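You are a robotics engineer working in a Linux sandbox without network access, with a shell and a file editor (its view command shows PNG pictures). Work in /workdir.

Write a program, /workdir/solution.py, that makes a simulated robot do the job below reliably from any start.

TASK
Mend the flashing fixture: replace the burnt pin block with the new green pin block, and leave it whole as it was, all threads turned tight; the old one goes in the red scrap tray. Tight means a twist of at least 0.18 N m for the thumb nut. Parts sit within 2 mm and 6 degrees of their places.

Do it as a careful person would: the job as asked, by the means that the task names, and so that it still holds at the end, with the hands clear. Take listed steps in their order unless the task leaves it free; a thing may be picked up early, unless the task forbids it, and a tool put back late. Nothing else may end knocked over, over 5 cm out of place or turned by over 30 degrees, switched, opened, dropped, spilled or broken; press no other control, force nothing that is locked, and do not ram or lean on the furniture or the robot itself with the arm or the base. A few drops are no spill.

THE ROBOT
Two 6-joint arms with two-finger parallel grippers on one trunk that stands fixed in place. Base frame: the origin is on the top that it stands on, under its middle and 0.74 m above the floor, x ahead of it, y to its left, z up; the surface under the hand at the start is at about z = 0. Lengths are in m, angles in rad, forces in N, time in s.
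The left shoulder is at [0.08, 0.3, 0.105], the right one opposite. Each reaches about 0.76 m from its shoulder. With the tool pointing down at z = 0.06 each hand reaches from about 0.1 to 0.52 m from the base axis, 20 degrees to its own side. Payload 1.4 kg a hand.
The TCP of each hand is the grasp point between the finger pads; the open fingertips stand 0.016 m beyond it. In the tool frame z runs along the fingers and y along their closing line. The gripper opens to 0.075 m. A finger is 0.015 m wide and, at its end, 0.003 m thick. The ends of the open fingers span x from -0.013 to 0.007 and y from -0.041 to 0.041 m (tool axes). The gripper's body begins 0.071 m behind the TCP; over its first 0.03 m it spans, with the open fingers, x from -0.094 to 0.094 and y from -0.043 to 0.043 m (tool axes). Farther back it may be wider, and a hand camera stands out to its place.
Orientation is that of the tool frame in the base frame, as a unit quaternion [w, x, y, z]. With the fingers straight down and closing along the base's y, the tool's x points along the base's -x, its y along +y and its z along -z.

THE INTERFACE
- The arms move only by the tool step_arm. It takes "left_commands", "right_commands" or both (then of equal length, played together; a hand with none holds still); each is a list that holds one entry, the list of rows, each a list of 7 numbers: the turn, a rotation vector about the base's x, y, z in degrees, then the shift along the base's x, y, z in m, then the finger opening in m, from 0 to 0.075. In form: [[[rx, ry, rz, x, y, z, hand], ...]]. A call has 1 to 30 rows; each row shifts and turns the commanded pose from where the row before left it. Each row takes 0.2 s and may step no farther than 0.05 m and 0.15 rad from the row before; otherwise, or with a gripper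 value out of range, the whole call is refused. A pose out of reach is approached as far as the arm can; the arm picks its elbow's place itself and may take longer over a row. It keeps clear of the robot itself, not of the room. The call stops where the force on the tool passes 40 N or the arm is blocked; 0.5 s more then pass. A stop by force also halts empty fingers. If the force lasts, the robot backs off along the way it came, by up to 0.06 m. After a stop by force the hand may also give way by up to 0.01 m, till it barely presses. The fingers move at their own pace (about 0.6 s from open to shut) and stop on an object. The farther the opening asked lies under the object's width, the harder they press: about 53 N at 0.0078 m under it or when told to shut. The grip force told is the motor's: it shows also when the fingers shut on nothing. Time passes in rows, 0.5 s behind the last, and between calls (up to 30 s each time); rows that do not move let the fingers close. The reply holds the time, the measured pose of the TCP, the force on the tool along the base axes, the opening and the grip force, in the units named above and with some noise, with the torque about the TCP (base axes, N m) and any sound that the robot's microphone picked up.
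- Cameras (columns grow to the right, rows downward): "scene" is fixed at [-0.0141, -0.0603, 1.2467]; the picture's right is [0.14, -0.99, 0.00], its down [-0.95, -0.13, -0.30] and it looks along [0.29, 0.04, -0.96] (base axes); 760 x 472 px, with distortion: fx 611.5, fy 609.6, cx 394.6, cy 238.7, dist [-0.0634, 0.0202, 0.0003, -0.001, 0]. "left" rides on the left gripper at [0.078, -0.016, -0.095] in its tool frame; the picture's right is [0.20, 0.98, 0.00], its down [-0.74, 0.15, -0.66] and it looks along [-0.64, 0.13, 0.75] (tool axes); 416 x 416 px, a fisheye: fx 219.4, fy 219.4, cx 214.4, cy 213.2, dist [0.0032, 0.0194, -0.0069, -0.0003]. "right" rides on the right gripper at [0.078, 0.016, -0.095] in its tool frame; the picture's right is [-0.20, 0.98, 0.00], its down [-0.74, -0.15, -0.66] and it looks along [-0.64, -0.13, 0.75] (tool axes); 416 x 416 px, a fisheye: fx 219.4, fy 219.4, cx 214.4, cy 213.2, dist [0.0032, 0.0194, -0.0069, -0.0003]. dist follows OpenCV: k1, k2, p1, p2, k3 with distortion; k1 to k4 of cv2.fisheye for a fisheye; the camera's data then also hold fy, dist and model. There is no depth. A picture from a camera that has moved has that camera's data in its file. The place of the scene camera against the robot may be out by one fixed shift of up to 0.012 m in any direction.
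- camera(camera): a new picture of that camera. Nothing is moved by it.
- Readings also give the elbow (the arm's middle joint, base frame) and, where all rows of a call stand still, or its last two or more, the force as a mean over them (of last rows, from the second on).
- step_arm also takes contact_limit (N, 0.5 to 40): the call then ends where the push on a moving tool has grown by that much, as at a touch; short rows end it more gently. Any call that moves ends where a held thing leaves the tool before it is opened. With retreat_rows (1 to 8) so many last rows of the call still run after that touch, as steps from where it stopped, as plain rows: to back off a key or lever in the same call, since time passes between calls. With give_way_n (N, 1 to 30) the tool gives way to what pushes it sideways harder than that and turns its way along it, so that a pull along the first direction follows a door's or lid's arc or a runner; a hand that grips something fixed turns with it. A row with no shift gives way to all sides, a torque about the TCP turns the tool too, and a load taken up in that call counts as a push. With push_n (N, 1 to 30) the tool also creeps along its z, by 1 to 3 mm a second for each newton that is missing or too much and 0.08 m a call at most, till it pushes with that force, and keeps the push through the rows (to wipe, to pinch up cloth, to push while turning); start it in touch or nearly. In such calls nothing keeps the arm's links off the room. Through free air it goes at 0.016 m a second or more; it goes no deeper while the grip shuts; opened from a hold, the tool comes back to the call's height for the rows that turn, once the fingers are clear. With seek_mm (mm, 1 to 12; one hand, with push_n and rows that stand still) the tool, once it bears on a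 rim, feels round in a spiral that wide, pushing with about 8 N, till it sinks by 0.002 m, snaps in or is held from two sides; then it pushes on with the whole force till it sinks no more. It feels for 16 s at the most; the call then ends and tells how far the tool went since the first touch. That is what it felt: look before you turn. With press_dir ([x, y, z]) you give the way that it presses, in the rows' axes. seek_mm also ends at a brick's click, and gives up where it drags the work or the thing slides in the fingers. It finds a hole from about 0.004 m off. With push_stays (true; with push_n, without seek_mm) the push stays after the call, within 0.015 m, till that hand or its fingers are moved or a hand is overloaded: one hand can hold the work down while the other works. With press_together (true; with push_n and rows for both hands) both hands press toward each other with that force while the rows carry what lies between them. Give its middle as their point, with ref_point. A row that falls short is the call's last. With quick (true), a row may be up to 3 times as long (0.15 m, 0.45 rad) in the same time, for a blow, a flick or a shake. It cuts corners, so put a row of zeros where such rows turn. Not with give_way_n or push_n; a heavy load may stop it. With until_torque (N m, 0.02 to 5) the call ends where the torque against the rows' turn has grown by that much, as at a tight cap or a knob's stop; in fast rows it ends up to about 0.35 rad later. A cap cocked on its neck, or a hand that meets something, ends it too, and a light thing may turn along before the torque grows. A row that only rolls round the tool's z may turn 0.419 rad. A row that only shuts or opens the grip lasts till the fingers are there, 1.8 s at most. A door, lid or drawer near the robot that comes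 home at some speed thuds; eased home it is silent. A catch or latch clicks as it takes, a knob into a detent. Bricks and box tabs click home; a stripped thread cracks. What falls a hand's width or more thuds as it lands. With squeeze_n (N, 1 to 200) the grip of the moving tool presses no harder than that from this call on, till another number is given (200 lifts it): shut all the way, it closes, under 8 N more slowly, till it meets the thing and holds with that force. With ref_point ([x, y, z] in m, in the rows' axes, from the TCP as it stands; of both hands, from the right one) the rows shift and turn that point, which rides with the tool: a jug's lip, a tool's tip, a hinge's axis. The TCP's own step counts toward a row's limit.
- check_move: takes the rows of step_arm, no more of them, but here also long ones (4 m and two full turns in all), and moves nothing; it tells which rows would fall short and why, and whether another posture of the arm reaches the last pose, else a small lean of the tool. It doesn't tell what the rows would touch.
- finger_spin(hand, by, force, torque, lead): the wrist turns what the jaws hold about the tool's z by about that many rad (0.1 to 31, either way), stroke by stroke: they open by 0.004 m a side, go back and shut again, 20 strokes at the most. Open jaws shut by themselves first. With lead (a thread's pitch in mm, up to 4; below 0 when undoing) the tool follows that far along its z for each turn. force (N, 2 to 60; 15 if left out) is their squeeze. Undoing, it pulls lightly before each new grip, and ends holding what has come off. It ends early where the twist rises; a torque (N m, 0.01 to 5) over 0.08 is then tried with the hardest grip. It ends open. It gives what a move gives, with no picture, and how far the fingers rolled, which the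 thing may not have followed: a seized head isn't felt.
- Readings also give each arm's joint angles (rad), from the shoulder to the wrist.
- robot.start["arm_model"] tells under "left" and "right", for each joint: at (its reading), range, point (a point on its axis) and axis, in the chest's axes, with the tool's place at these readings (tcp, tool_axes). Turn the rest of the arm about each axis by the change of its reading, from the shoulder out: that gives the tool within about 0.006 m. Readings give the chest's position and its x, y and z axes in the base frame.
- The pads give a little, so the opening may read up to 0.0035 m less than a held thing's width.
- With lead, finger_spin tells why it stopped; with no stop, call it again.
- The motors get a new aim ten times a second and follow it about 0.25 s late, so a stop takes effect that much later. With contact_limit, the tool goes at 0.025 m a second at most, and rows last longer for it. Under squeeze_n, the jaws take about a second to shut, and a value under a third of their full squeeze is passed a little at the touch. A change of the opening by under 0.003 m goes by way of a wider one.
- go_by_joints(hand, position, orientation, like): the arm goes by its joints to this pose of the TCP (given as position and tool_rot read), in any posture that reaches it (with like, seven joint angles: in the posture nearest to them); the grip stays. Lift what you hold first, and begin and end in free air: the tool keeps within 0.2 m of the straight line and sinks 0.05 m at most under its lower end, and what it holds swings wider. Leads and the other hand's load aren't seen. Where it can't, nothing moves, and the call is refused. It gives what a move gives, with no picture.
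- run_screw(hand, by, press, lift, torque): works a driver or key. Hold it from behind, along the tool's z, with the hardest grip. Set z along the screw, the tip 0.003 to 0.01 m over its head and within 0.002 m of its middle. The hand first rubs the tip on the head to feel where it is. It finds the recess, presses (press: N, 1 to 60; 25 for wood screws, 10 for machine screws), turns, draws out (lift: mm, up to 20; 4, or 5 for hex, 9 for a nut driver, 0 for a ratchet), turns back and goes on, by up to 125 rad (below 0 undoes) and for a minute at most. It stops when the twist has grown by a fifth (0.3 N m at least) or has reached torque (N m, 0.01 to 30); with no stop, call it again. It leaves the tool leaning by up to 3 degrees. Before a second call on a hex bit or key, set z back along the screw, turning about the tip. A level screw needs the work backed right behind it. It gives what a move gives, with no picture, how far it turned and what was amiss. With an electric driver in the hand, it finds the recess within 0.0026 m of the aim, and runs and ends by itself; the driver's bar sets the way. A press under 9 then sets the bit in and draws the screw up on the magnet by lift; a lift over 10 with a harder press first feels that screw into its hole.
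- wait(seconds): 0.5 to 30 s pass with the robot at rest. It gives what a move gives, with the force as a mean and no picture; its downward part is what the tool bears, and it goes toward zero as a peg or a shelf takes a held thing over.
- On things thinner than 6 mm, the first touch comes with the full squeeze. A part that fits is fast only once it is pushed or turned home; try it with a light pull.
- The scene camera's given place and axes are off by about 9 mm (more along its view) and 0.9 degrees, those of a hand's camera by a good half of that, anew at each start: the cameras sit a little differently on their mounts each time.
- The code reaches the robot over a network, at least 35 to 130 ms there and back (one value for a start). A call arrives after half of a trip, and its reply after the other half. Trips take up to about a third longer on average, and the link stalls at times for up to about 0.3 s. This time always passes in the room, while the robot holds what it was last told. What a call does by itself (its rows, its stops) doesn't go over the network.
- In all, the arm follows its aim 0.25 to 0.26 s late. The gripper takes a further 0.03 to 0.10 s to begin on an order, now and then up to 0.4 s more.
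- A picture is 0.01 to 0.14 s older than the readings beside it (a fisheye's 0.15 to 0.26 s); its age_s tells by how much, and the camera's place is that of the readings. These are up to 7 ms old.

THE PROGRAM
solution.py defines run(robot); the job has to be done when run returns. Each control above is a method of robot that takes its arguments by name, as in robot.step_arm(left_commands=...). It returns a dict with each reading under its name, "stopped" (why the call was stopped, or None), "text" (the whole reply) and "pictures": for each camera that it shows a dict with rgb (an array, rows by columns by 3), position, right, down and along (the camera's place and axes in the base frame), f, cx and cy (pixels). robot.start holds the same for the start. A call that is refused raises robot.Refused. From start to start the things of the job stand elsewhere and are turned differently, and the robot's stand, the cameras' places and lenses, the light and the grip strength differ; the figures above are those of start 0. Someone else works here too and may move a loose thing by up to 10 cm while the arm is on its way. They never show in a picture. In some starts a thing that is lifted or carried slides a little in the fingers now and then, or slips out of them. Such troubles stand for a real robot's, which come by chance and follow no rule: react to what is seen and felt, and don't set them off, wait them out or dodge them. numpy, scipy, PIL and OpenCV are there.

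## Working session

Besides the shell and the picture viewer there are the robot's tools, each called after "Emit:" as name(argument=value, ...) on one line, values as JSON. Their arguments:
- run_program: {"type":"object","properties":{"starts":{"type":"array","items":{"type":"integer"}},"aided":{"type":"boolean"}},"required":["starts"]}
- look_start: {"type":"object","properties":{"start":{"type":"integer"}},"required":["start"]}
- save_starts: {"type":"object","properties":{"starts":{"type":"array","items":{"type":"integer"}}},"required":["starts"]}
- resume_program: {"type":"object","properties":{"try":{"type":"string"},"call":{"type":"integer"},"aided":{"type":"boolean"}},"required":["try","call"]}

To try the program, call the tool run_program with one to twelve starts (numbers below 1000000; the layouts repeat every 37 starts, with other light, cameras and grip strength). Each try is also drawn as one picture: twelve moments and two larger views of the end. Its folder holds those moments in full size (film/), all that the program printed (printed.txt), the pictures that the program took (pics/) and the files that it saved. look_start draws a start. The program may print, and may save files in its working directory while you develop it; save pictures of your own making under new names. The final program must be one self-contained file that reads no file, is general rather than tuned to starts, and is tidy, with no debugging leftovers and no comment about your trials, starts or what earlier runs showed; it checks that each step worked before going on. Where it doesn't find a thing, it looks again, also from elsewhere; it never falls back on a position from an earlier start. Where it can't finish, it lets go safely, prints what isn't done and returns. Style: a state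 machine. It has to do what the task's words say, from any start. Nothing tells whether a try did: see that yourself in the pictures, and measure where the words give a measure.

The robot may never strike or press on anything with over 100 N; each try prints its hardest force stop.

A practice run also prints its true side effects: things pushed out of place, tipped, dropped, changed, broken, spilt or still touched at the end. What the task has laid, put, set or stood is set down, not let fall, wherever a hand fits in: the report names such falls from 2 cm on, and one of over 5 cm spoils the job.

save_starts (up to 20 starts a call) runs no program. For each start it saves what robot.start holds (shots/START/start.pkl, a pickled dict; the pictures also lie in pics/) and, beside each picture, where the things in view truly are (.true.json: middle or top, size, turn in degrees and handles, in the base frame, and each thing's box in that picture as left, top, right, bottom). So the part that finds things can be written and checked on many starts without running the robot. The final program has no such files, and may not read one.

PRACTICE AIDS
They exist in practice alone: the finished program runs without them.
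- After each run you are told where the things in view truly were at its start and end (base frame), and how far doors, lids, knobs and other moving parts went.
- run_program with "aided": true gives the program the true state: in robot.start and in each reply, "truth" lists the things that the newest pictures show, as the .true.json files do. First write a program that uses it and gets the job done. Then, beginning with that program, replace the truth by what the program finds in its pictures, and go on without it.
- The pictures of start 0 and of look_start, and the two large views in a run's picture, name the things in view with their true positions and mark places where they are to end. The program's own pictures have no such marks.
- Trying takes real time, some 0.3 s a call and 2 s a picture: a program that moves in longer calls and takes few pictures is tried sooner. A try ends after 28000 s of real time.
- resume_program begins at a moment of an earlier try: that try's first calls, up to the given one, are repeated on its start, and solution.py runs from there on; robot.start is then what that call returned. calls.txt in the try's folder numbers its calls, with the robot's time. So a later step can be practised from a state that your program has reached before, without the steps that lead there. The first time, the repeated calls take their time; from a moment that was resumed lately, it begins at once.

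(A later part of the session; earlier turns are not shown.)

```bash
cd /workdir; wc -l dev/src/*.py; cat dev/src/a_*.py dev/src/b_*.py
```

```text
   99 dev/src/a_geometry.py
  158 dev/src/b_shapes.py
  317 dev/src/c_pictures.py
  338 dev/src/d_arm.py
  249 dev/src/e_bench.py
   94 dev/src/f_plan.py
  414 dev/src/g_job.py
 1669 total
from collections import Counter, namedtuple
from contextlib import suppress

import cv2
import numpy as np
from scipy.ndimage import gaussian_filter1d
from scipy.spatial.transform import Rotation

# ---------------------------------------------------------------- geometry

DOWN = np.diag([-1.0, 1.0, -1.0])  # tool pointing down, closing along y
UP = np.array([0.0, 0.0, 1.0])
DEG = np.pi / 180


class Trouble(Exception):
    """A step did not come out as it should."""


def rot(vector):
    return Rotation.from_rotvec(vector).as_matrix()


def rotvec(matrix):
    return Rotation.from_matrix(matrix).as_rotvec()


def rot_z(angle):
    return rot(UP * angle)


def pose(position=(0, 0, 0), turn=None):
    result = np.eye(4)
    result[:3, 3] = position
    if turn is not None:
        result[:3, :3] = turn
    return result


def flat_pose(x, y, z=0.0, yaw=0.0):
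    return pose((x, y, z), rot_z(yaw))


def inv(frame):
    return pose(-frame[:3, :3].T @ frame[:3, 3], frame[:3, :3].T)


def apply(frame, points):
    return np.asarray(points) @ frame[:3, :3].T + frame[:3, 3]


def moved(frame, step):
    """The frame shifted by step[:3] and turned about its own origin by step[3:]."""
    return pose(frame[:3, 3] + step[:3], rot(step[3:]) @ frame[:3, :3])


def raised(frame, height):
    return pose(UP * height) @ frame


def gap(goal, frame):
    """The step that takes frame to goal."""
    return np.r_[goal[:3, 3] - frame[:3, 3], rotvec(goal[:3, :3] @ frame[:3, :3].T)]


def yaw_of(frame):
    return np.arctan2(frame[1, 0] - frame[0, 1], frame[0, 0] + frame[1, 1])


def tilt_of(frame):
    return np.arccos(np.clip(frame[2, 2], -1, 1))


def levelled(frame, z):
    return flat_pose(frame[0, 3], frame[1, 3], z, yaw_of(frame))


def wrap(angle, period=2 * np.pi):
    return (angle + period / 2) % period - period / 2


def norm(vectors):
    return np.linalg.norm(vectors, axis=-1)


def unit(vectors):
    return vectors / (norm(vectors)[..., None] + 1e-12)


def squared_up(matrix):
    u, _, vt = np.linalg.svd(matrix)
    return u @ vt


def spread(*sigmas):
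    """Covariance of a step, from three shifts in mm and three turns in degrees."""
    return np.diag((np.array(sigmas) * np.repeat([1e-3, DEG], 3)) ** 2)


# ---------------------------------------------------------------- shapes

class Box:
    """An upright box in a part's frame. Its edges are looked for only if it has a hue."""

    def __init__(self, hue, half, z0, z1, at=(0, 0), bevel=0.0):
        self.hue, self.bevel = hue, bevel
        self.lo = np.array([at[0] - half[0], at[1] - half[1], z0])
        self.hi = np.array([at[0] + half[0], at[1] + half[1], z1])
        axes, rows = np.eye(3), []
        for k in range(3):
            i, j = (k + 1) % 3, (k + 2) % 3
            count = max(2, round((self.hi[k] - self.lo[k]) / 0.002))
            for si, sj in ((-1, -1), (-1, 1), (1, -1), (1, 1)):
                corner = np.where(axes[i] * si + axes[j] * sj > 0, self.hi, self.lo)
                for t in np.arange(1, count) / count:
                    point = corner + axes[k] * t * (self.hi[k] - self.lo[k])
                    rows.append((point, axes[k], axes[i] * si, axes[j] * sj))
        self.samples = [np.array(column) for column in zip(*rows)]

    def edges(self, eye):
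        return facing_edges(eye, *self.samples, self.bevel)

    def hides(self, eye, points, grow):
        way = points - eye
        way[np.abs(way) < 1e-9] = 1e-9
        a, b = (self.lo - grow - eye) / way, (self.hi + grow - eye) / way
        enter, leave = np.minimum(a, b).max(1), np.maximum(a, b).min(1)
        return (enter < leave) & (enter < 1) & (leave > 0)

    def distance(self, points):
        return norm(np.maximum(np.maximum(self.lo - points, points - self.hi), 0))


class Tub(Box):
    """A box that is open at the top."""

    def __init__(self, hue, half, height, wall):
        super().__init__(hue, (half, half), 0, height, bevel=wall)
        self.walls = [Box(None, np.roll((wall / 2, half), k), 0, height, np.roll((side * (half - wall / 2), 0), k))
                      for k in (0, 1) for side in (-1, 1)]

    def hides(self, eye, points, grow):
        return np.any([wall.hides(eye, points, grow) for wall in self.walls], axis=0)

    def distance(self, points):
        return np.min([wall.distance(points) for wall in self.walls], axis=0)


class Cylinder:
    """An upright cylinder in a part's frame."""

    def __init__(self, hue, radius, z0, z1, at=(0, 0)):
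        self.hue, self.radius, self.z0, self.z1 = hue, radius, z0, z1
        self.at = np.array([at[0], at[1], 0.0])
        out = circle(max(12, int(2 * np.pi * radius / 0.0015)))
        ring, ups = self.at + out * radius, np.tile(UP, (len(out), 1))
        out = np.vstack([out, out])
        self.samples = [np.vstack([ring + UP * z1, ring + UP * z0]), np.cross(UP, out), out,
                        np.vstack([ups, -ups])]

    def edges(self, eye):
        found = [facing_edges(eye, *self.samples, 0.0)]
        side = (eye - self.at)[:2]
        heights = np.arange(self.z0 + 0.001, self.z1 - 0.0005, 0.002)
        if norm(side) > 2 * self.radius:
            for sign in (-1, 1):
                angle = np.arctan2(side[1], side[0]) + sign * np.arccos(self.radius / norm(side))
                out = np.tile([np.cos(angle), np.sin(angle), 0], (len(heights), 1))
                found.append((self.at + out * self.radius + np.outer(heights, UP),
                              np.tile(UP, (len(heights), 1)), out, np.ones(len(heights), bool)))
        return [np.concatenate(column) for column in zip(*found)]

    def hides(self, eye, points, grow):
        way, eye = points - eye, eye - self.at
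        way[np.abs(way) < 1e-9] = 1e-9
        a, b = (self.z0 - grow - eye[2]) / way[:, 2], (self.z1 + grow - eye[2]) / way[:, 2]
        enter, leave = np.maximum(np.minimum(a, b), 0), np.minimum(np.maximum(a, b), 1)
        nearest = np.clip(-(way[:, :2] @ eye[:2]) / (way[:, :2] ** 2).sum(1), enter, leave)
        return (enter < leave) & (norm(eye[:2] + nearest[:, None] * way[:, :2]) < self.radius + grow)

    def distance(self, points):
        return np.hypot(np.maximum(norm((points - self.at)[:, :2]) - self.radius, 0),
                        np.maximum(np.maximum(self.z0 - points[:, 2], points[:, 2] - self.z1), 0))


def circle(count):
    angles = np.linspace(0, 2 * np.pi, count, endpoint=False)
    return np.column_stack([np.cos(angles), np.sin(angles), np.zeros(count)])


def facing_edges(eye, points, along, face_a, face_b, bevel):
    """Edge points that face the eye: place, direction, outward normal, whether on the outline."""
    view = unit(eye - points)
    a, b = (view * face_a).sum(1), (view * face_b).sum(1)
    out = unit(np.cross(along, view))
    out *= np.sign((out * (face_a + face_b)).sum(1))[:, None]
    rim = (a > 0) != (b > 0)
    keep = rim | ((a > 0.15) & (b > 0.15))
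    points = points + bevel * (np.where(rim[:, None], out, unit(face_a + face_b)) - face_a - face_b)
    return points[keep], along[keep], out[keep], rim[keep]


# Each shape is a list of solids around its own foot; the fixture's long side runs along y.
STUD_Y, STUD_TOP = 0.056, 0.071
BASE = [Box("blue", (0.045, 0.08), 0, 0.018, bevel=0.0015), Box(None, (0.012, 0.102), 0, 0.004),
        Box("not blue", (0.0248, 0.0248), 0.018, 0.022),
        *(Cylinder(hue, radius, z0, z1, (0, y)) for y in (-STUD_Y, STUD_Y) for hue, radius, z0, z1 in
          ((None, 0.008, 0.018, 0.03), ("not blue", 0.008, 0.0339, 0.034), (None, 0.003, 0.034, STUD_TOP)))]
PLATE = [Box("tan", (0.025, 0.072), 0, 0.006)]
BRIDGE = [Box("red", (0.011, 0.07), 0.0093, 0.019, bevel=0.0005),
          *(Box(None, (0.01, 0.003), 0, 0.008, (0, y)) for y in (-0.066, 0.066))]
NUT = [Cylinder("brass", 0.0128, 0.004, 0.014)]
BOARD = [Cylinder("white", 0.0175, 0.0015, 0.0028), Box("tape", (0.0075, 0.0033), 0.003, 0.008, (0.001, 0.0105)),
         Box(None, (0.0075, 0.0102), 0.003, 0.008, (0.001, -0.003)), Cylinder(None, 0.0045, 0.003, 0.007, (-0.0105, 0))]
NEW_BLOCK = [Box("green", (0.021, 0.021), 0, 0.015)]
OLD_BLOCK = [Box("brown", (0.021, 0.021), 0, 0.015)]
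TRAY = [Tub("red", 0.055, 0.028, 0.003)]
POLE = np.array([0.03, 0.0])  # the foot of the scene camera's pole

# A finger in the tool frame: z, x of its far edge, its thickness. The near edge is straight.
FINGER = np.array([[0.016, -0.0057, 0.0026], [0.0, -0.0202, 0.0055], [-0.012, -0.0312, 0.0077],
                   [-0.025, -0.0429, 0.0132], [-0.05, -0.0655, 0.0237], [-0.06, -0.074, 0.026]])
FINGER_NEAR = 0.0057
FINGER_TIP = 0.016
FINGER_REACH = 0.017  # from the TCP to where the fingertips touch


def finger_edges(z, opening, side):
    """Points at heights z on a finger's outer, near and far edge."""
    far, thick = (np.interp(-z, -FINGER[:, 0], FINGER[:, k]) for k in (1, 2))
    slope = np.clip(0.002 - z, 0, None) * 0.062
    near = np.full(len(z), FINGER_NEAR)
    return [np.column_stack([x, side * (opening / 2 + y), z])
            for x, y in ((near, thick), (near, slope), (far, slope))]


def hand_points(opening):
    """Points in the tool frame on the fingers, the gripper's body and its camera."""
    heights = np.arange(FINGER_REACH, -0.06, -0.004)
    points = []
    for side in (-1, 1):
        outer, near, far = finger_edges(heights, opening, side)
        points += [outer, near, far, (outer + far) / 2, (near + far) / 2]
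        points.append([[-0.094, side * 0.05, -0.071], [0.01, side * 0.05, -0.071], [0.1, side * 0.03, -0.075]])
    return np.vstack(points)


def shape_points(shape):
    return np.vstack([solid.samples[0][::2] for solid in shape])


def clearance(points, parts):
    """The least distance between the points and the parts, given as (shape, frame)."""
    return min((solid.distance(apply(inv(frame), points)).min(initial=1)
                for shape, frame in parts for solid in shape), default=1)
```

```bash
cd /workdir; cat dev/src/c_*.py
```

```text
# ---------------------------------------------------------------- pictures

# Hue angle, its tolerance and the least saturation, in white-balanced log colour.
HUES = {"blue": (140, 45, 0.12), "tan": (-75, 35, 0.2), "brass": (-70, 35, 0.2),
        "tape": (-78, 30, 0.4), "brown": (-60, 40, 0.15), "red": (-5, 35, 0.35), "green": (-150, 35, 0.3)}
CELL = 0.002
BENCH_CELLS = np.stack(np.meshgrid(np.arange(0.06, 0.56, CELL), np.arange(-0.44, 0.44, CELL), [0.0],
                                   indexing="ij"), -1)[:, :, 0]


class Picture:
    """One picture with its lens, balanced on the grey of the bench mat."""

    def __init__(self, shot):
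        self.rgb = np.asarray(shot["rgb"])
        self.size = np.array(self.rgb.shape[1::-1])
        self.focal = np.array([shot["f"], shot.get("fy", shot["f"])])
        self.centre = np.array([shot["cx"], shot["cy"]])
        self.dist = np.array(shot.get("dist", np.zeros(5)), float)
        self.fisheye = shot.get("model") == "fisheye"
        self.told = pose(shot["position"],
                         squared_up(np.column_stack([shot["right"], shot["down"], shot["along"]])))
        self.camera = self.told
        self.pixels = np.stack(np.meshgrid(*map(np.arange, self.size)), -1)
        self.clear = ((self.pixels > 1) & (self.pixels < self.size - 2)).all(-1)
        if self.fisheye:
            self.clear &= norm(self.pixels - self.centre) < 1.04 * self.focal[0]
        self.image = self.rgb.astype(np.float32) / self.mat_colour().astype(np.float32)
        logs = np.log(cv2.GaussianBlur(self.image, (0, 0), 0.7) + 0.06)
        self.chroma = logs[..., [0, 2]] - logs[..., 1:2]
        self.maps = {}
        self.carried = []  # the load in the fingers, as (shape, frame)
        self.oriented = False  # whether the camera's place was checked on the fixture

    def mat_colour(self):
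        pixels = self.pixels[::4, ::4][self.clear[::4, ::4]]
        spots = self.on_plane(pixels, 0.0)
        colours = cv2.blur(self.rgb, (3, 3))[pixels[:, 1], pixels[:, 0]] + 1.0
        keep = ((spots[:, 0] > 0) & (spots[:, 0] < 0.43) & (np.abs(spots[:, 1]) < 0.45)
                & (colours.min(1) > 45) & (colours.max(1) < 245))
        colours = colours[keep] if keep.sum() > 50 else colours
        chroma = np.log(colours[:, [0, 2]] / colours[:, 1:2])
        mode = np.median(chroma, 0)
        for width in (0.2, 0.1, 0.05):
            weights = np.exp(-0.5 * (norm(chroma - mode) / width) ** 2) + 1e-9
            mode = np.average(chroma, 0, weights)
        return np.average(colours[:, 1], 0, weights) * np.exp([mode[0], 0, mode[1]])

    def project(self, points):
        """Pixels of points given in the camera's frame."""
        x, y, z, k = points[..., 0], points[..., 1], points[..., 2], self.dist
        if self.fisheye:
            radius = np.hypot(x, y) + 1e-12
            angle = np.minimum(np.arctan2(radius, z), 1.5)
            q = angle * angle
            gain = angle * (1 + q * (k[0] + q * (k[1] + q * (k[2] + q * k[3])))) / radius
            return np.stack([x * gain, y * gain], -1) * self.focal + self.centre
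        x, y = x / z, y / z
        q = x * x + y * y
        gain = 1 + q * (k[0] + q * (k[1] + q * k[4]))
        return np.stack([x * gain + 2 * k[2] * x * y + k[3] * (q + 2 * x * x),
                         y * gain + 2 * k[3] * x * y + k[2] * (q + 2 * y * y)], -1) * self.focal + self.centre

    def where(self, points):
        """Pixels of points given on the bench."""
        return self.project(apply(inv(self.camera), points))

    def on_plane(self, pixels, z):
        """Where the rays through these pixels meet the level plane at height z."""
        aim = goal = (pixels - self.centre) / self.focal
        for _ in range(6):
            angle = norm(aim)[..., None]
            rays = np.concatenate([unit(aim) * np.sin(angle), np.cos(angle)] if self.fisheye
                                  else [aim, np.ones_like(angle)], -1)
            aim = aim + goal - (self.project(rays) - self.centre) / self.focal
        rays = rays @ self.camera[:3, :3].T
        return self.camera[:3, 3] + rays * (z - self.camera[2, 3]) / np.minimum(rays[..., 2:], -1e-3)

    def mask_hand(self, mount, opening):
        """Leave out the pixels that the hand covers."""
        covered = np.zeros(self.clear.shape, np.uint8)
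        for side in (-1, 1):
            pixels = self.project(apply(inv(mount), finger_edges(FINGER[:, 0], opening, side)))
            for k in range(len(FINGER) - 1):
                corners = np.round(pixels[:, k:k + 2].reshape(-1, 2)).astype(np.int32)
                cv2.fillConvexPoly(covered, cv2.convexHull(corners), 1)
        body = [[FINGER_NEAR, y, -0.058] for y in np.linspace(-0.2, 0.2, 21)]
        line = self.project(apply(inv(mount), body))
        line = np.vstack([line, [[2000, 2000], [-2000, 2000]]])
        cv2.fillPoly(covered, [np.round(line).astype(np.int32)], 1)
        self.clear &= cv2.dilate(covered, np.ones((3, 3))) == 0

    def hue(self, name):
        """How surely each pixel has this colour, from 0 to 1."""
        if name not in self.maps:
            if name == "white":
                least = self.image.min(2)
                sure = (np.clip((least / (cv2.GaussianBlur(least, (0, 0), 15) + 0.02) - 1.05) / 0.25, 0, 1)
                        * np.clip(2 - norm(self.chroma) / 0.15, 0, 1))
            elif name == "not blue":
                sure = 1 - self.hue("blue")
            else:
                middle, tolerance, least = HUES[name]
                off = np.abs(wrap(np.arctan2(self.chroma[..., 1], self.chroma[..., 0]) / DEG - middle, 360))
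                sure = np.clip((tolerance - off) / 15 + 0.5, 0, 1) * np.clip(norm(self.chroma) / least - 0.5, 0, 1)
            if name == "brass":
                sure = np.maximum(sure, np.clip((self.rgb[..., :2].min(-1) - 225.0) / 20, 0, 1))
            self.maps[name] = sure.astype(np.float32)
        return self.maps[name]

    def sees(self, pixels):
        index = np.clip(np.round(pixels), 0, self.size - 1).astype(int)
        return self.clear[index[..., 1], index[..., 0]]


def sample(image, pixels):
    pixels = np.clip(pixels, -1, 5000).astype(np.float32)
    return cv2.remap(image, pixels[..., 0], pixels[..., 1], cv2.INTER_LINEAR, borderMode=cv2.BORDER_REPLICATE)


def hidden(eye, points, parts, skip=None):
    """Which points lie behind one of the parts, given as (shape, frame)."""
    result = np.zeros(len(points), bool)
    for shape, frame in parts:
        back = inv(frame)
        for solid in shape:
            if solid is not skip:
                result |= solid.hides(apply(back, eye), apply(back, points), 0.0008)
    return result


def outline(eye, parts, others=()):
    """Edge points of the parts that can be seen from eye, with their colours."""
    found = []
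    for index, (shape, frame) in enumerate(parts):
        rest = list(parts[:index]) + list(parts[index + 1:]) + list(others)
        for solid in shape:
            if solid.hue:
                points, along, out, rim = solid.edges(apply(inv(frame), eye))
                points = apply(frame, points)
                ahead = points + unit(eye - points) * 0.003
                keep = ~(hidden(eye, ahead, rest) | hidden(eye, ahead, [(shape, frame)], solid))
                found.append((points[keep], along[keep] @ frame[:3, :3].T, out[keep] @ frame[:3, :3].T,
                              rim[keep], np.full(keep.sum(), solid.hue)))
    return [np.concatenate(column) for column in zip(*found)]


def across(picture, frame, points, along, out):
    """Pixels of edge points, and their outward normals in the picture."""
    pixels = picture.project(apply(frame, points))
    tangent = picture.project(apply(frame, points + along * 1e-4)) - pixels
    normals = unit(tangent[:, ::-1] * [-1, 1])
    outward = picture.project(apply(frame, points + out * 1e-4)) - pixels
    return pixels, normals * np.where((normals * outward).sum(1) < 0, -1, 1)[:, None]


def best_peaks(offsets, slope, merit, reach):
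    """The best peak of each profile of slopes, to a fraction of a pixel, and its score."""
    middle = slope[:, 6:-6]
    score = merit * (middle >= slope[:, 5:-7]) * (middle > slope[:, 7:-5]) * (middle > 0.02)
    score = score * np.minimum(middle / 0.15, 1) * np.exp(-0.5 * (offsets[6:-6] / reach) ** 2)
    rows, best = np.arange(len(score)), score.argmax(1)
    a, b, c = (slope[rows, best + k] for k in (5, 6, 7))
    fraction = np.clip(0.25 * (a - c) / np.minimum(a - 2 * b + c, -1e-9), -0.5, 0.5)
    return offsets[best + 6] + fraction, score[rows, best]


def find_edges(picture, pixels, normals, rim, hues, reach):
    """How far along its normal each edge really lies, and how well it shows."""
    offsets = np.arange(-reach - 3, reach + 3.01, 0.5)
    lines = pixels[:, None] + offsets[:, None] * normals[:, None]
    change = gaussian_filter1d(sample(picture.image, lines), 1.2, axis=1, order=1) * 2
    light = change.mean(2)
    slope = np.sqrt(light ** 2 + 3 * ((change - light[..., None]) ** 2).mean(2))
    own = np.zeros(slope.shape)
    for hue in set(hues):
        own[hues == hue] = sample(picture.hue(hue), lines[hues == hue])
    inside, outside = (own[:, 2:-10] + own[:, 3:-9]) / 2, (own[:, 10:-2] + own[:, 9:-3]) / 2
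    merit = (0.1 + inside) * np.where(rim[:, None], 1.15 - outside, 0.5 * (0.15 + outside))
    return best_peaks(offsets, slope, merit * picture.sees(lines[:, 2:-10]) * picture.sees(lines[:, 10:-2]), reach)


def adjust(picture, place, step, prior, points, normals, goal, score, reach):
    """Robust least squares on the step that brings the points onto their edges."""
    def errors(x):
        return (picture.project(apply(place(x), points)) * normals).sum(1) - goal

    error = errors(step)
    slopes = np.column_stack([(errors(step + 1e-5 * axis) - error) / 1e-5 for axis in np.eye(6)])
    stiffness = np.linalg.inv(prior)
    for width in reach * np.array([1, 0.6, 0.4, 0.3, 0.25, 0.25]):
        weights = np.minimum(3 * score, 1) / (1 + (error / width) ** 2) ** 2 / (0.5 * reach ** 2)
        information = slopes.T @ (slopes * weights[:, None]) + stiffness
        step = step - np.linalg.solve(information, slopes.T @ (weights * error) + stiffness @ step)
        error = errors(step)
    return step, np.linalg.inv(information), (np.abs(error) < 1) & (score > 0.05)


class Fit:
    """The step, within the prior, that lays the parts' edges on those of the picture.

    place(step) is the parts' frame in the camera's. quality is the share of the outline in
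    view that was met, count the number of its points.
    """

    def __init__(self, picture, place, prior, parts, others=(), step=None, reaches=(6, 4, 3, 2, 2)):
        self.step = np.zeros(6) if step is None else step
        self.covariance, self.quality, self.count = prior, 0.0, 0
        for reach in reaches:
            frame = place(self.step)
            points, along, out, rim, hues = outline(inv(frame)[:3, 3], parts, others)
            pixels, normals = across(picture, frame, points, along, out)
            keep = (picture.sees(pixels + 2 * normals) & picture.sees(pixels - 2 * normals) & (rim | (reach <= 3)))
            points, pixels, normals, rim, hues = (x[keep] for x in (points, pixels, normals, rim, hues))
            if rim.sum() < 10:
                self.quality, self.count = 0.0, 0
                return
            shift, score = find_edges(picture, pixels, normals, rim, hues, reach)
            self.step, self.covariance, met = adjust(picture, place, self.step, prior, points, normals,
                                                     (pixels * normals).sum(1) + shift, score, reach)
            self.quality, self.count = met[rim].mean(), int(rim.sum())
        self.pixels, self.met = picture.project(apply(place(self.step), points)), met


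def best_fit(picture, place, prior, parts, others, guess):
    """The fit from the expected place or, if that is poor, the best of several; guess() gives a step."""
    fit = Fit(picture, place, prior, parts, others)
    if fit.quality < 0.8:
        fit = max(fit, Fit(picture, place, prior, parts, others, guess()), key=lambda f: f.quality)
    if 0.3 < fit.quality < 0.88:
        nudges = 0.002 * np.vstack([np.eye(6)[:2], -np.eye(6)[:2]])
        fit = max(fit, *(Fit(picture, place, prior, parts, others, fit.step + nudge, (2, 2, 2)) for nudge in nudges),
                  key=lambda f: f.quality)
    return fit


def search(picture, frame, parts, reach, yaws, others=(), grain=0.002):
    """The place near frame, on its level, where the parts' colours fit best: score and frame."""
    ticks = np.arange(-reach, reach + 1e-6, grain)
    shifts = np.array([[x, y, 0] for x in ticks for y in ticks])
    eye, best = picture.camera[:3, 3], (-1.0, frame)
    for yaw in yaws:
        turned = moved(frame, np.r_[0, 0, 0, UP * yaw])
        points, _, out, rim, hues = outline(eye, [(shape, turned @ at) for shape, at in parts], others)
        total, count = np.zeros(len(shifts)), np.zeros(len(shifts))
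        for hue in set(hues[rim]):
            pick = np.flatnonzero(rim & (hues == hue))[::max(1, rim.sum() // 60)]
            inner, outer = (picture.where(points[pick] + side * 1.2 * grain * out[pick] + shifts[:, None])
                            for side in (-1, 1))
            seen = picture.sees(inner) & picture.sees(outer)
            total += (seen * (sample(picture.hue(hue), inner) - sample(picture.hue(hue), outer))).sum(1)
            count += (0.25 + 0.75 * seen).sum(1)
        scores = total / np.maximum(count, 1)
        if scores.max() > best[0]:
            best = (scores.max(), pose(shifts[scores.argmax()]) @ turned)
    return best


def blobs(picture, hue, z, least, most, others=()):
    """Middles of the patches of this colour over the bench whose area (m²) lies in the range."""
    cells = BENCH_CELLS + UP * z
    pixels = picture.where(cells)
    patch = (sample(picture.hue(hue), pixels) > 0.5) & picture.sees(pixels)
    patch[patch] = ~hidden(picture.camera[:3, 3], cells[patch], others)
    patch = cv2.morphologyEx(patch.astype(np.uint8), cv2.MORPH_OPEN, np.ones((2, 2)))
    _, _, stats, middles = cv2.connectedComponentsWithStats(patch)
    return [cells[0, 0] + CELL * np.array([middles[k, 1], middles[k, 0], 0])
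            for k in np.argsort(-stats[:, 4]) if k and least < stats[k, 4] * CELL ** 2 < most]


def bare_cells(picture, others):
    """Which cells of the bench the picture shows, and which of them are bare mat."""
    eye, pixels = picture.camera[:3, 3], picture.where(BENCH_CELLS)
    seen = picture.sees(pixels) & (norm(BENCH_CELLS - eye) < 1.8 * eye[2])
    seen[seen] = ~hidden(eye, BENCH_CELLS[seen], others)
    light = sample(cv2.GaussianBlur(picture.image.mean(2), (0, 0), 0.7), pixels)
    around = cv2.medianBlur(np.clip(light * 100, 0, 255).astype(np.uint8), 21) / 100
    return seen, ((norm(sample(picture.chroma, pixels)) < 0.16) & (light > 0.3)
                  & (light < 1.35 * around) & (light > 0.6 * around))


def coloured_cells(picture, others):
    """Which cells of the bench show a patch of colour, well away from the parts."""
    seen = cv2.erode(bare_cells(picture, others)[0].astype(np.uint8), np.ones((7, 7)))
    coloured = norm(sample(picture.chroma, picture.where(BENCH_CELLS))) > 0.25
    return cv2.morphologyEx(seen * coloured, cv2.MORPH_OPEN, np.ones((3, 3))) > 0


def fit_mount(picture, mount, opening):
    """The camera's true place in the tool frame, from the fingers' outline; None if unclear."""
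    def place(x):
        return inv(mount) @ moved(np.eye(4), x)

    heights = np.arange(0.015, -0.04, -0.002)
    points, along, out = [], [], []
    for side in (-1, 1):
        edges, beyond = finger_edges(heights, opening, side), finger_edges(heights + 1e-4, opening, side)
        for k, sign in ((0, 1), (2, -1)):
            points += list(edges[k])
            along += list(unit(beyond[k] - edges[k]))
            out += [[0, side * sign, 0]] * len(heights)
        points += [[FINGER_NEAR, side * (opening / 2 + 0.0012), FINGER_TIP]] * 4
        along += [[0, 1, 0]] * 4
        out += [[0, 0, 1]] * 4
    points, along, out = np.array(points), np.array(along), np.array(out)
    grey, step = picture.image.mean(2), np.zeros(6)
    for reach in (30, 20, 12, 8, 5, 3, 2, 2):
        pixels, normals = across(picture, place(step), points, along, out)
        offsets = np.arange(-reach - 3, reach + 3.01, 0.5)
        lines = sample(grey, pixels[:, None] + offsets[:, None] * normals[:, None])
        slope = gaussian_filter1d(lines, 1.2, axis=1, order=1) * 2
        shift, score = best_peaks(offsets, slope, np.clip((0.8 - lines[:, 1:-11]) / 0.3, 0, 1), reach)
        step, _, met = adjust(picture, place, step, spread(6, 6, 6, 0.3, 0.3, 0.3), points, normals,
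                              (pixels * normals).sum(1) + shift, score, reach)
    return inv(place(step)) if met.mean() > 0.7 else None
```

```bash
cd /workdir; cat dev/src/d_*.py
```

```text
# ---------------------------------------------------------------- arms

class Chain:
    """Kinematics of one arm, in the base frame."""

    def __init__(self, start, hand):
        model = start["arm_model"][hand]
        chest = pose(start["chest position"], squared_up(np.array(start["chest axes"]).T))
        used = norm(np.array(model["axis"])) > 0.5
        self.zero, self.limits = np.array(model["at"])[used], np.array(model["range"])[used]
        self.points = apply(chest, np.array(model["point"])[used])
        self.axes = unit(np.array(model["axis"])[used] @ chest[:3, :3].T)
        self.tool = chest @ pose(model["tcp"], squared_up(np.array(model["tool_axes"]).T))

    def forward(self, joints):
        """The tool's frame and its Jacobian."""
        frame, axes, points = np.eye(4), [], []
        for point, axis, turn in zip(self.points, self.axes, rot(self.axes * (joints - self.zero)[:, None])):
            axes.append(frame[:3, :3] @ axis)
            points.append(apply(frame, point))
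            frame = frame @ pose(point - turn @ point, turn)
        frame = frame @ self.tool
        return frame, np.vstack([np.cross(axes, frame[:3, 3] - np.array(points)).T, np.array(axes).T])

    def bearing(self, position):
        way = position[:2] - self.points[0, :2]
        return np.arctan2(way[1], way[0])

    def heading(self, tool):
        """The tool's turn about the vertical, counted so that the wrist never has to pass its stop."""
        bearing = self.bearing(tool[:3, 3])
        return bearing + wrap(yaw_of(tool[:3, :3] @ DOWN) - bearing)

    def between(self, start, goal, pace, turn):
        """Tool frames from start to goal, at most pace and turn apart."""
        ends = []
        for frame in (start, goal):
            yaw = self.heading(frame)
            ends.append(np.r_[frame[:3, 3], yaw, rotvec(frame[:3, :3] @ DOWN @ rot_z(-yaw))])
        way = ends[1] - ends[0]
        count = int(np.ceil(max(norm(way[:3]) / pace, (abs(way[3]) + norm(way[4:])) / turn, 1)))
        return [pose(x[:3], rot(x[4:]) @ rot_z(x[3]) @ DOWN) for x in np.linspace(*ends, count + 1)]

    def solve(self, tool):
        """Joint angles for this tool frame, and whether they reach it."""
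        joints, bearing = self.zero.copy(), self.bearing(tool[:3, 3])
        joints[0] = bearing * self.axes[0, 2]
        joints[5] = (self.heading(tool) - bearing) * self.axes[5, 2]
        for _ in range(25):
            frame, jacobian = self.forward(joints)
            error = gap(tool, frame)
            if np.abs(error).max() < 1e-4:
                return joints, True
            step = np.linalg.solve(jacobian.T @ jacobian + 1e-5 * np.eye(6), jacobian.T @ error)
            joints = joints + step * min(1, 0.4 / np.abs(step).max())
        return joints, False

    def slack(self, tool):
        """How far the joints stay from their stops; below zero if out of reach."""
        joints, reached = self.solve(tool)
        return min((joints - self.limits[:, 0]).min(), (self.limits[:, 1] - joints).min()) if reached else -1.0


def tool_at(position, yaw, lean=0.0):
    """A tool frame that points down, turned by yaw and leaning away from its camera by lean."""
    return pose(position, rot_z(yaw) @ rot([0, -lean, 0]) @ DOWN)


class Link:
    """The robot and its newest readings."""

    def __init__(self, robot):
        self.robot, self.reply = robot, robot.start

    def call(self, name, **arguments):
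        try:
            self.reply = getattr(self.robot, name)(**arguments)
        except self.robot.Refused as refusal:
            raise Trouble(f"{name} was refused: {refusal}")
        return self.reply

    def shot(self, camera):
        return self.robot.camera(camera=camera)["pictures"][camera]


class Arm:
    """One arm. It learns from its pictures how far the true tool lies from the readings."""

    # The error is that of six joint offsets, a fixed shift, and a part that changes as it moves.
    WANDER = spread(1.8, 1.8, 1.8, 0.5, 0.5, 0.5)
    PLAY = spread(0.6, 0.6, 0.6, 0.2, 0.2, 0.2)

    def __init__(self, link, hand):
        start = link.robot.start
        self.link, self.hand = link, hand
        self.side = 1 if hand == "left" else -1
        self.chain = Chain(start, hand)
        self.home = self.aim = self.last_look = self.reading()
        self.opening = 0.075
        self.load = self.hold = self.first_hold = None  # the part in the fingers, and its frame in the tool's
        self.mount = inv(self.reading()) @ Picture(start["pictures"][hand]).told
        self.state = np.zeros(15)
        self.doubt = np.diag(np.r_[np.array([1, 0.7, 0.7, 2.5, 2.5, 2.5]) * DEG, 0.02, 0.02, 0.003, np.zeros(6)] ** 2)
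        self.doubt[9:, 9:] = self.WANDER

    def read(self, name):
        return np.array(self.link.reply[f"{self.hand}_{name}"], float)

    def reading(self):
        return pose(self.read("position"), Rotation.from_quat(np.roll(self.read("tool_rot"), -1)).as_matrix())

    def error_map(self, reading):
        jacobian = self.chain.forward(self.chain.solve(reading)[0])[1]
        return np.hstack([jacobian, np.eye(6)[:, :3], np.eye(6)])

    def kept(self, reading):
        """How much of the error seen in the last picture still holds at this reading."""
        step = gap(reading, self.last_look)
        return np.exp(-norm(step[:3]) / 0.25 - norm(step[3:]) / 2.0)

    def error(self, reading):
        return self.error_map(reading) @ (self.state * np.repeat([1, self.kept(reading)], [9, 6]))

    def tool(self):
        """The best guess of where the tool truly is."""
        reading = self.reading()
        return moved(reading, self.error(reading))

    def reading_for(self, tool):
        reading = tool
        for _ in range(2):
            reading = moved(tool, -self.error(reading))
        return reading

    def slack(self, tool):
        return self.chain.slack(self.reading_for(tool))

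    def reachable(self, tool, margin=1.5 * DEG):
        """The tool frame, leaning outward as little as is needed to reach it; None if out of reach."""
        bearing = self.chain.bearing(tool[:3, 3])
        for lean in np.r_[0:8:1.5, 9:41:3] * DEG:
            leaning = moved(tool, np.array([0, 0, 0, np.sin(bearing), -np.cos(bearing), 0]) * lean)
            if self.slack(leaning) > margin:
                return leaning
        return None

    def path(self, start, goal, turn=0.26):
        """Tool frames that it can reach, along the straight way from start to goal."""
        frames = [self.reachable(frame) for frame in self.chain.between(start, goal, 0.02, turn)]
        if any(frame is None for frame in frames[1:]):
            raise Trouble(f"the way is out of the {self.hand} arm's reach")
        return [start] + frames[1:]

    # Looking

    def find_mount(self):
        """Measure where the camera sits, from the fingers in its picture; tells whether it could."""
        mount = fit_mount(Picture(self.link.shot(self.hand)), self.mount, float(self.read("opening")))
        if mount is not None:
            self.mount = mount
        return mount is not None

    def look(self):
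        """A picture from the hand, with the camera's place as well as it is known."""
        reading, keep = self.reading(), self.kept(self.reading())
        fade = np.repeat([1, keep], [9, 6])
        self.state, self.doubt = self.state * fade, self.doubt * np.outer(fade, fade)
        self.doubt[9:, 9:] += (1 - keep ** 2) * self.WANDER + self.PLAY
        self.last_look = reading
        picture = Picture(self.link.shot(self.hand))
        picture.mask_hand(self.mount, float(self.read("opening")))
        picture.camera = self.tool() @ self.mount
        return picture

    def tool_doubt(self):
        errors = self.error_map(self.reading())
        return errors @ self.doubt @ errors.T

    def take_bearings(self, picture, parts, others=(), least=0.55):
        """Correct the tool's place by parts whose places are known."""
        tool, prior = self.tool(), self.tool_doubt()

        def place(step):
            return inv(moved(tool, step) @ self.mount)

        def guess():
            reach, middle = np.clip(3.5 * np.sqrt(prior[0, 0] + prior[1, 1]), 0.008, 0.05), parts[0][1]
            _, seen = search(picture, middle, [(shape, inv(middle) @ at) for shape, at in parts], reach,
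                             np.array([-3, 0, 3]) * DEG, others)
            return gap(middle @ inv(seen) @ tool, tool)

        fit = best_fit(picture, place, prior, parts, others, guess)
        fit.good = fit.quality >= least and fit.count >= 30
        if fit.good:
            gain = self.doubt @ self.error_map(self.reading()).T @ np.linalg.inv(prior)
            self.state = self.state + gain @ fit.step
            self.doubt = self.doubt - gain @ (prior - fit.covariance) @ gain.T
            picture.camera = self.tool() @ self.mount
        return fit

    def find_hold(self, picture):
        """Measure how the load sits in the fingers; tells whether it could."""
        def place(step):
            return inv(self.mount) @ moved(self.first_hold, step)

        prior, parts = spread(2, 0.4, 2, 0.5, 2.5, 0.5), [(self.load.shape, np.eye(4))]
        last = gap(self.hold, self.first_hold)
        fit = Fit(picture, place, prior, parts, step=last, reaches=(4, 3, 2, 2))
        if fit.quality < 0.8:
            slides = [np.array([x, 0, z, 0, pivot * DEG, 0]) for x in (-0.004, 0, 0.004)
                      for z in (0, 0.004) for pivot in (-8, 0, 8)]
            other = max((Fit(picture, place, 4 * prior, parts, step=last + slide) for slide in slides),
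                        key=lambda f: f.quality)
            if other.quality > fit.quality + 0.1:
                fit = other
        if fit.quality >= 0.6:
            self.hold = moved(self.first_hold, fit.step)
        return fit.quality >= 0.6

    def carried(self):
        """The load as a list of (shape, frame)."""
        return [(self.load.shape, self.tool() @ self.hold)] if self.load else []

    # Moving

    def call(self, name, **arguments):
        reply = self.link.call(name, **arguments)
        if self.load and self.read("opening") < self.load.width - 0.006:
            self.load.frame, self.load, self.aim = self.tool() @ self.hold, None, self.reading()
            raise Trouble("it slipped out of the fingers")
        return reply

    def play(self, steps, **options):
        """Run rows, given as steps; returns why they ended early, or None."""
        for first in range(0, len(steps), 30):
            rows = [[*map(float, step[3:] / DEG), *map(float, step[:3]), float(self.opening)]
                    for step in steps[first:first + 30]]
            reply = self.call("step_arm", **{f"{self.hand}_commands": [rows]}, **options)
            if reply["stopped"] or "out of reach" in reply["text"]:
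                self.aim = self.reading()
                return reply["stopped"] or "out of reach"
            for step in steps[first:first + 30]:
                self.aim = moved(self.aim, step)
        return None

    def steps(self, readings, pace):
        frames = [frame for a, b in zip([self.aim] + readings, readings)
                  for frame in self.chain.between(a, b, pace, min(0.13, 8 * pace))[1:]]
        return [gap(after, before) for before, after in zip([self.aim] + frames, frames)]

    def try_move(self, *tools, pace=0.025, **options):
        """Go through these true tool frames; returns why it ended early, or None."""
        return self.play(self.steps([self.reading_for(tool) for tool in tools], pace) + [np.zeros(6)], **options)

    def move(self, *tools, **options):
        why = self.try_move(*tools, **options)
        if why:
            raise Trouble(f"the {self.hand} arm did not get through: {why}")

    def roll(self, start, end, **options):
        """Wait for the fingers to get to their opening, then turn briskly on the spot."""
        readings = [self.reading_for(frame) for frame in self.path(start, end, 0.35)[1:]]
        steps = [gap(after, before) for before, after in zip([self.aim] + readings, readings)]
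        why = self.play([np.zeros(6), *steps, np.zeros(6)], quick=True, **options)
        if why:
            raise Trouble(f"the {self.hand} wrist did not get round: {why}")

    def settle(self, tool, within=0.0008):
        """Work the tool onto this frame against the joints' friction."""
        goal = self.reading_for(tool)
        if norm(gap(goal, self.aim)[:3]) > 0.003:
            self.move(tool, pace=0.008)
        for _ in range(4):
            error = gap(goal, self.reading())
            if norm(error[:3]) < within and norm(error[3:5]) < DEG and abs(error[5]) < 0.5 * DEG:
                break
            if norm(error[:3]) > 0.012:
                raise Trouble(f"the {self.hand} hand is held off its place")
            self.play(self.steps([moved(self.aim, 0.7 * error)], 0.01))
        self.aim = goal

    def lower(self, tool, expected):
        """Go down towards this frame till the tool bears on something; tells whether it does.

        Friction can pass for a touch, so one above the expected height must take a harder push.
        """
        limit = 4
        for _ in range(12):
            before = self.tool()[2, 3]
            why = self.try_move(tool, pace=0.002, contact_limit=limit)
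            if why == "out of reach":
                raise Trouble(f"the {self.hand} arm cannot reach down there")
            if not why:
                return False
            if before - self.tool()[2, 3] < 0.0007:
                if before < expected or limit > 12:
                    break
                limit += 3
        return True

    def draw(self, tool):
        """Pull the load up to this frame; tells whether it came."""
        for _ in range(6):
            before = self.tool()[2, 3]
            if not self.try_move(*self.path(self.tool(), tool)[1:], pace=0.004, contact_limit=14):
                return True
            if self.tool()[2, 3] - before < 0.001:
                break
        return False

    def sink_to(self, z):
        """The tool frame straight under the present one, at this height."""
        tool = self.tool()
        return raised(tool, z - tool[2, 3])

    def seek(self, width):
        """Feel round for a hole, pressing down lightly."""
        self.play([np.zeros(6)] * 10, push_n=6, seek_mm=width, press_dir=[0, 0, -1])
        self.aim = self.reading()

    def open(self, opening):
        self.load, self.opening = None, min(opening, 0.075)
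        self.play([np.zeros(6)] * 3)

    def shut(self, part):
        """Shut the fingers on the part; they open again if they do not meet it."""
        self.opening = 0.0
        self.play([np.zeros(6)] * 6, squeeze_n=part.squeeze)
        opening = self.read("opening")
        if not -0.004 < opening - part.width < 0.002:
            self.open(part.opening)
            raise Trouble(f"the fingers shut to {opening:.4f} m")

    def take(self, part, hold):
        self.shut(part)
        self.load, self.hold, self.first_hold = part, hold, hold
```

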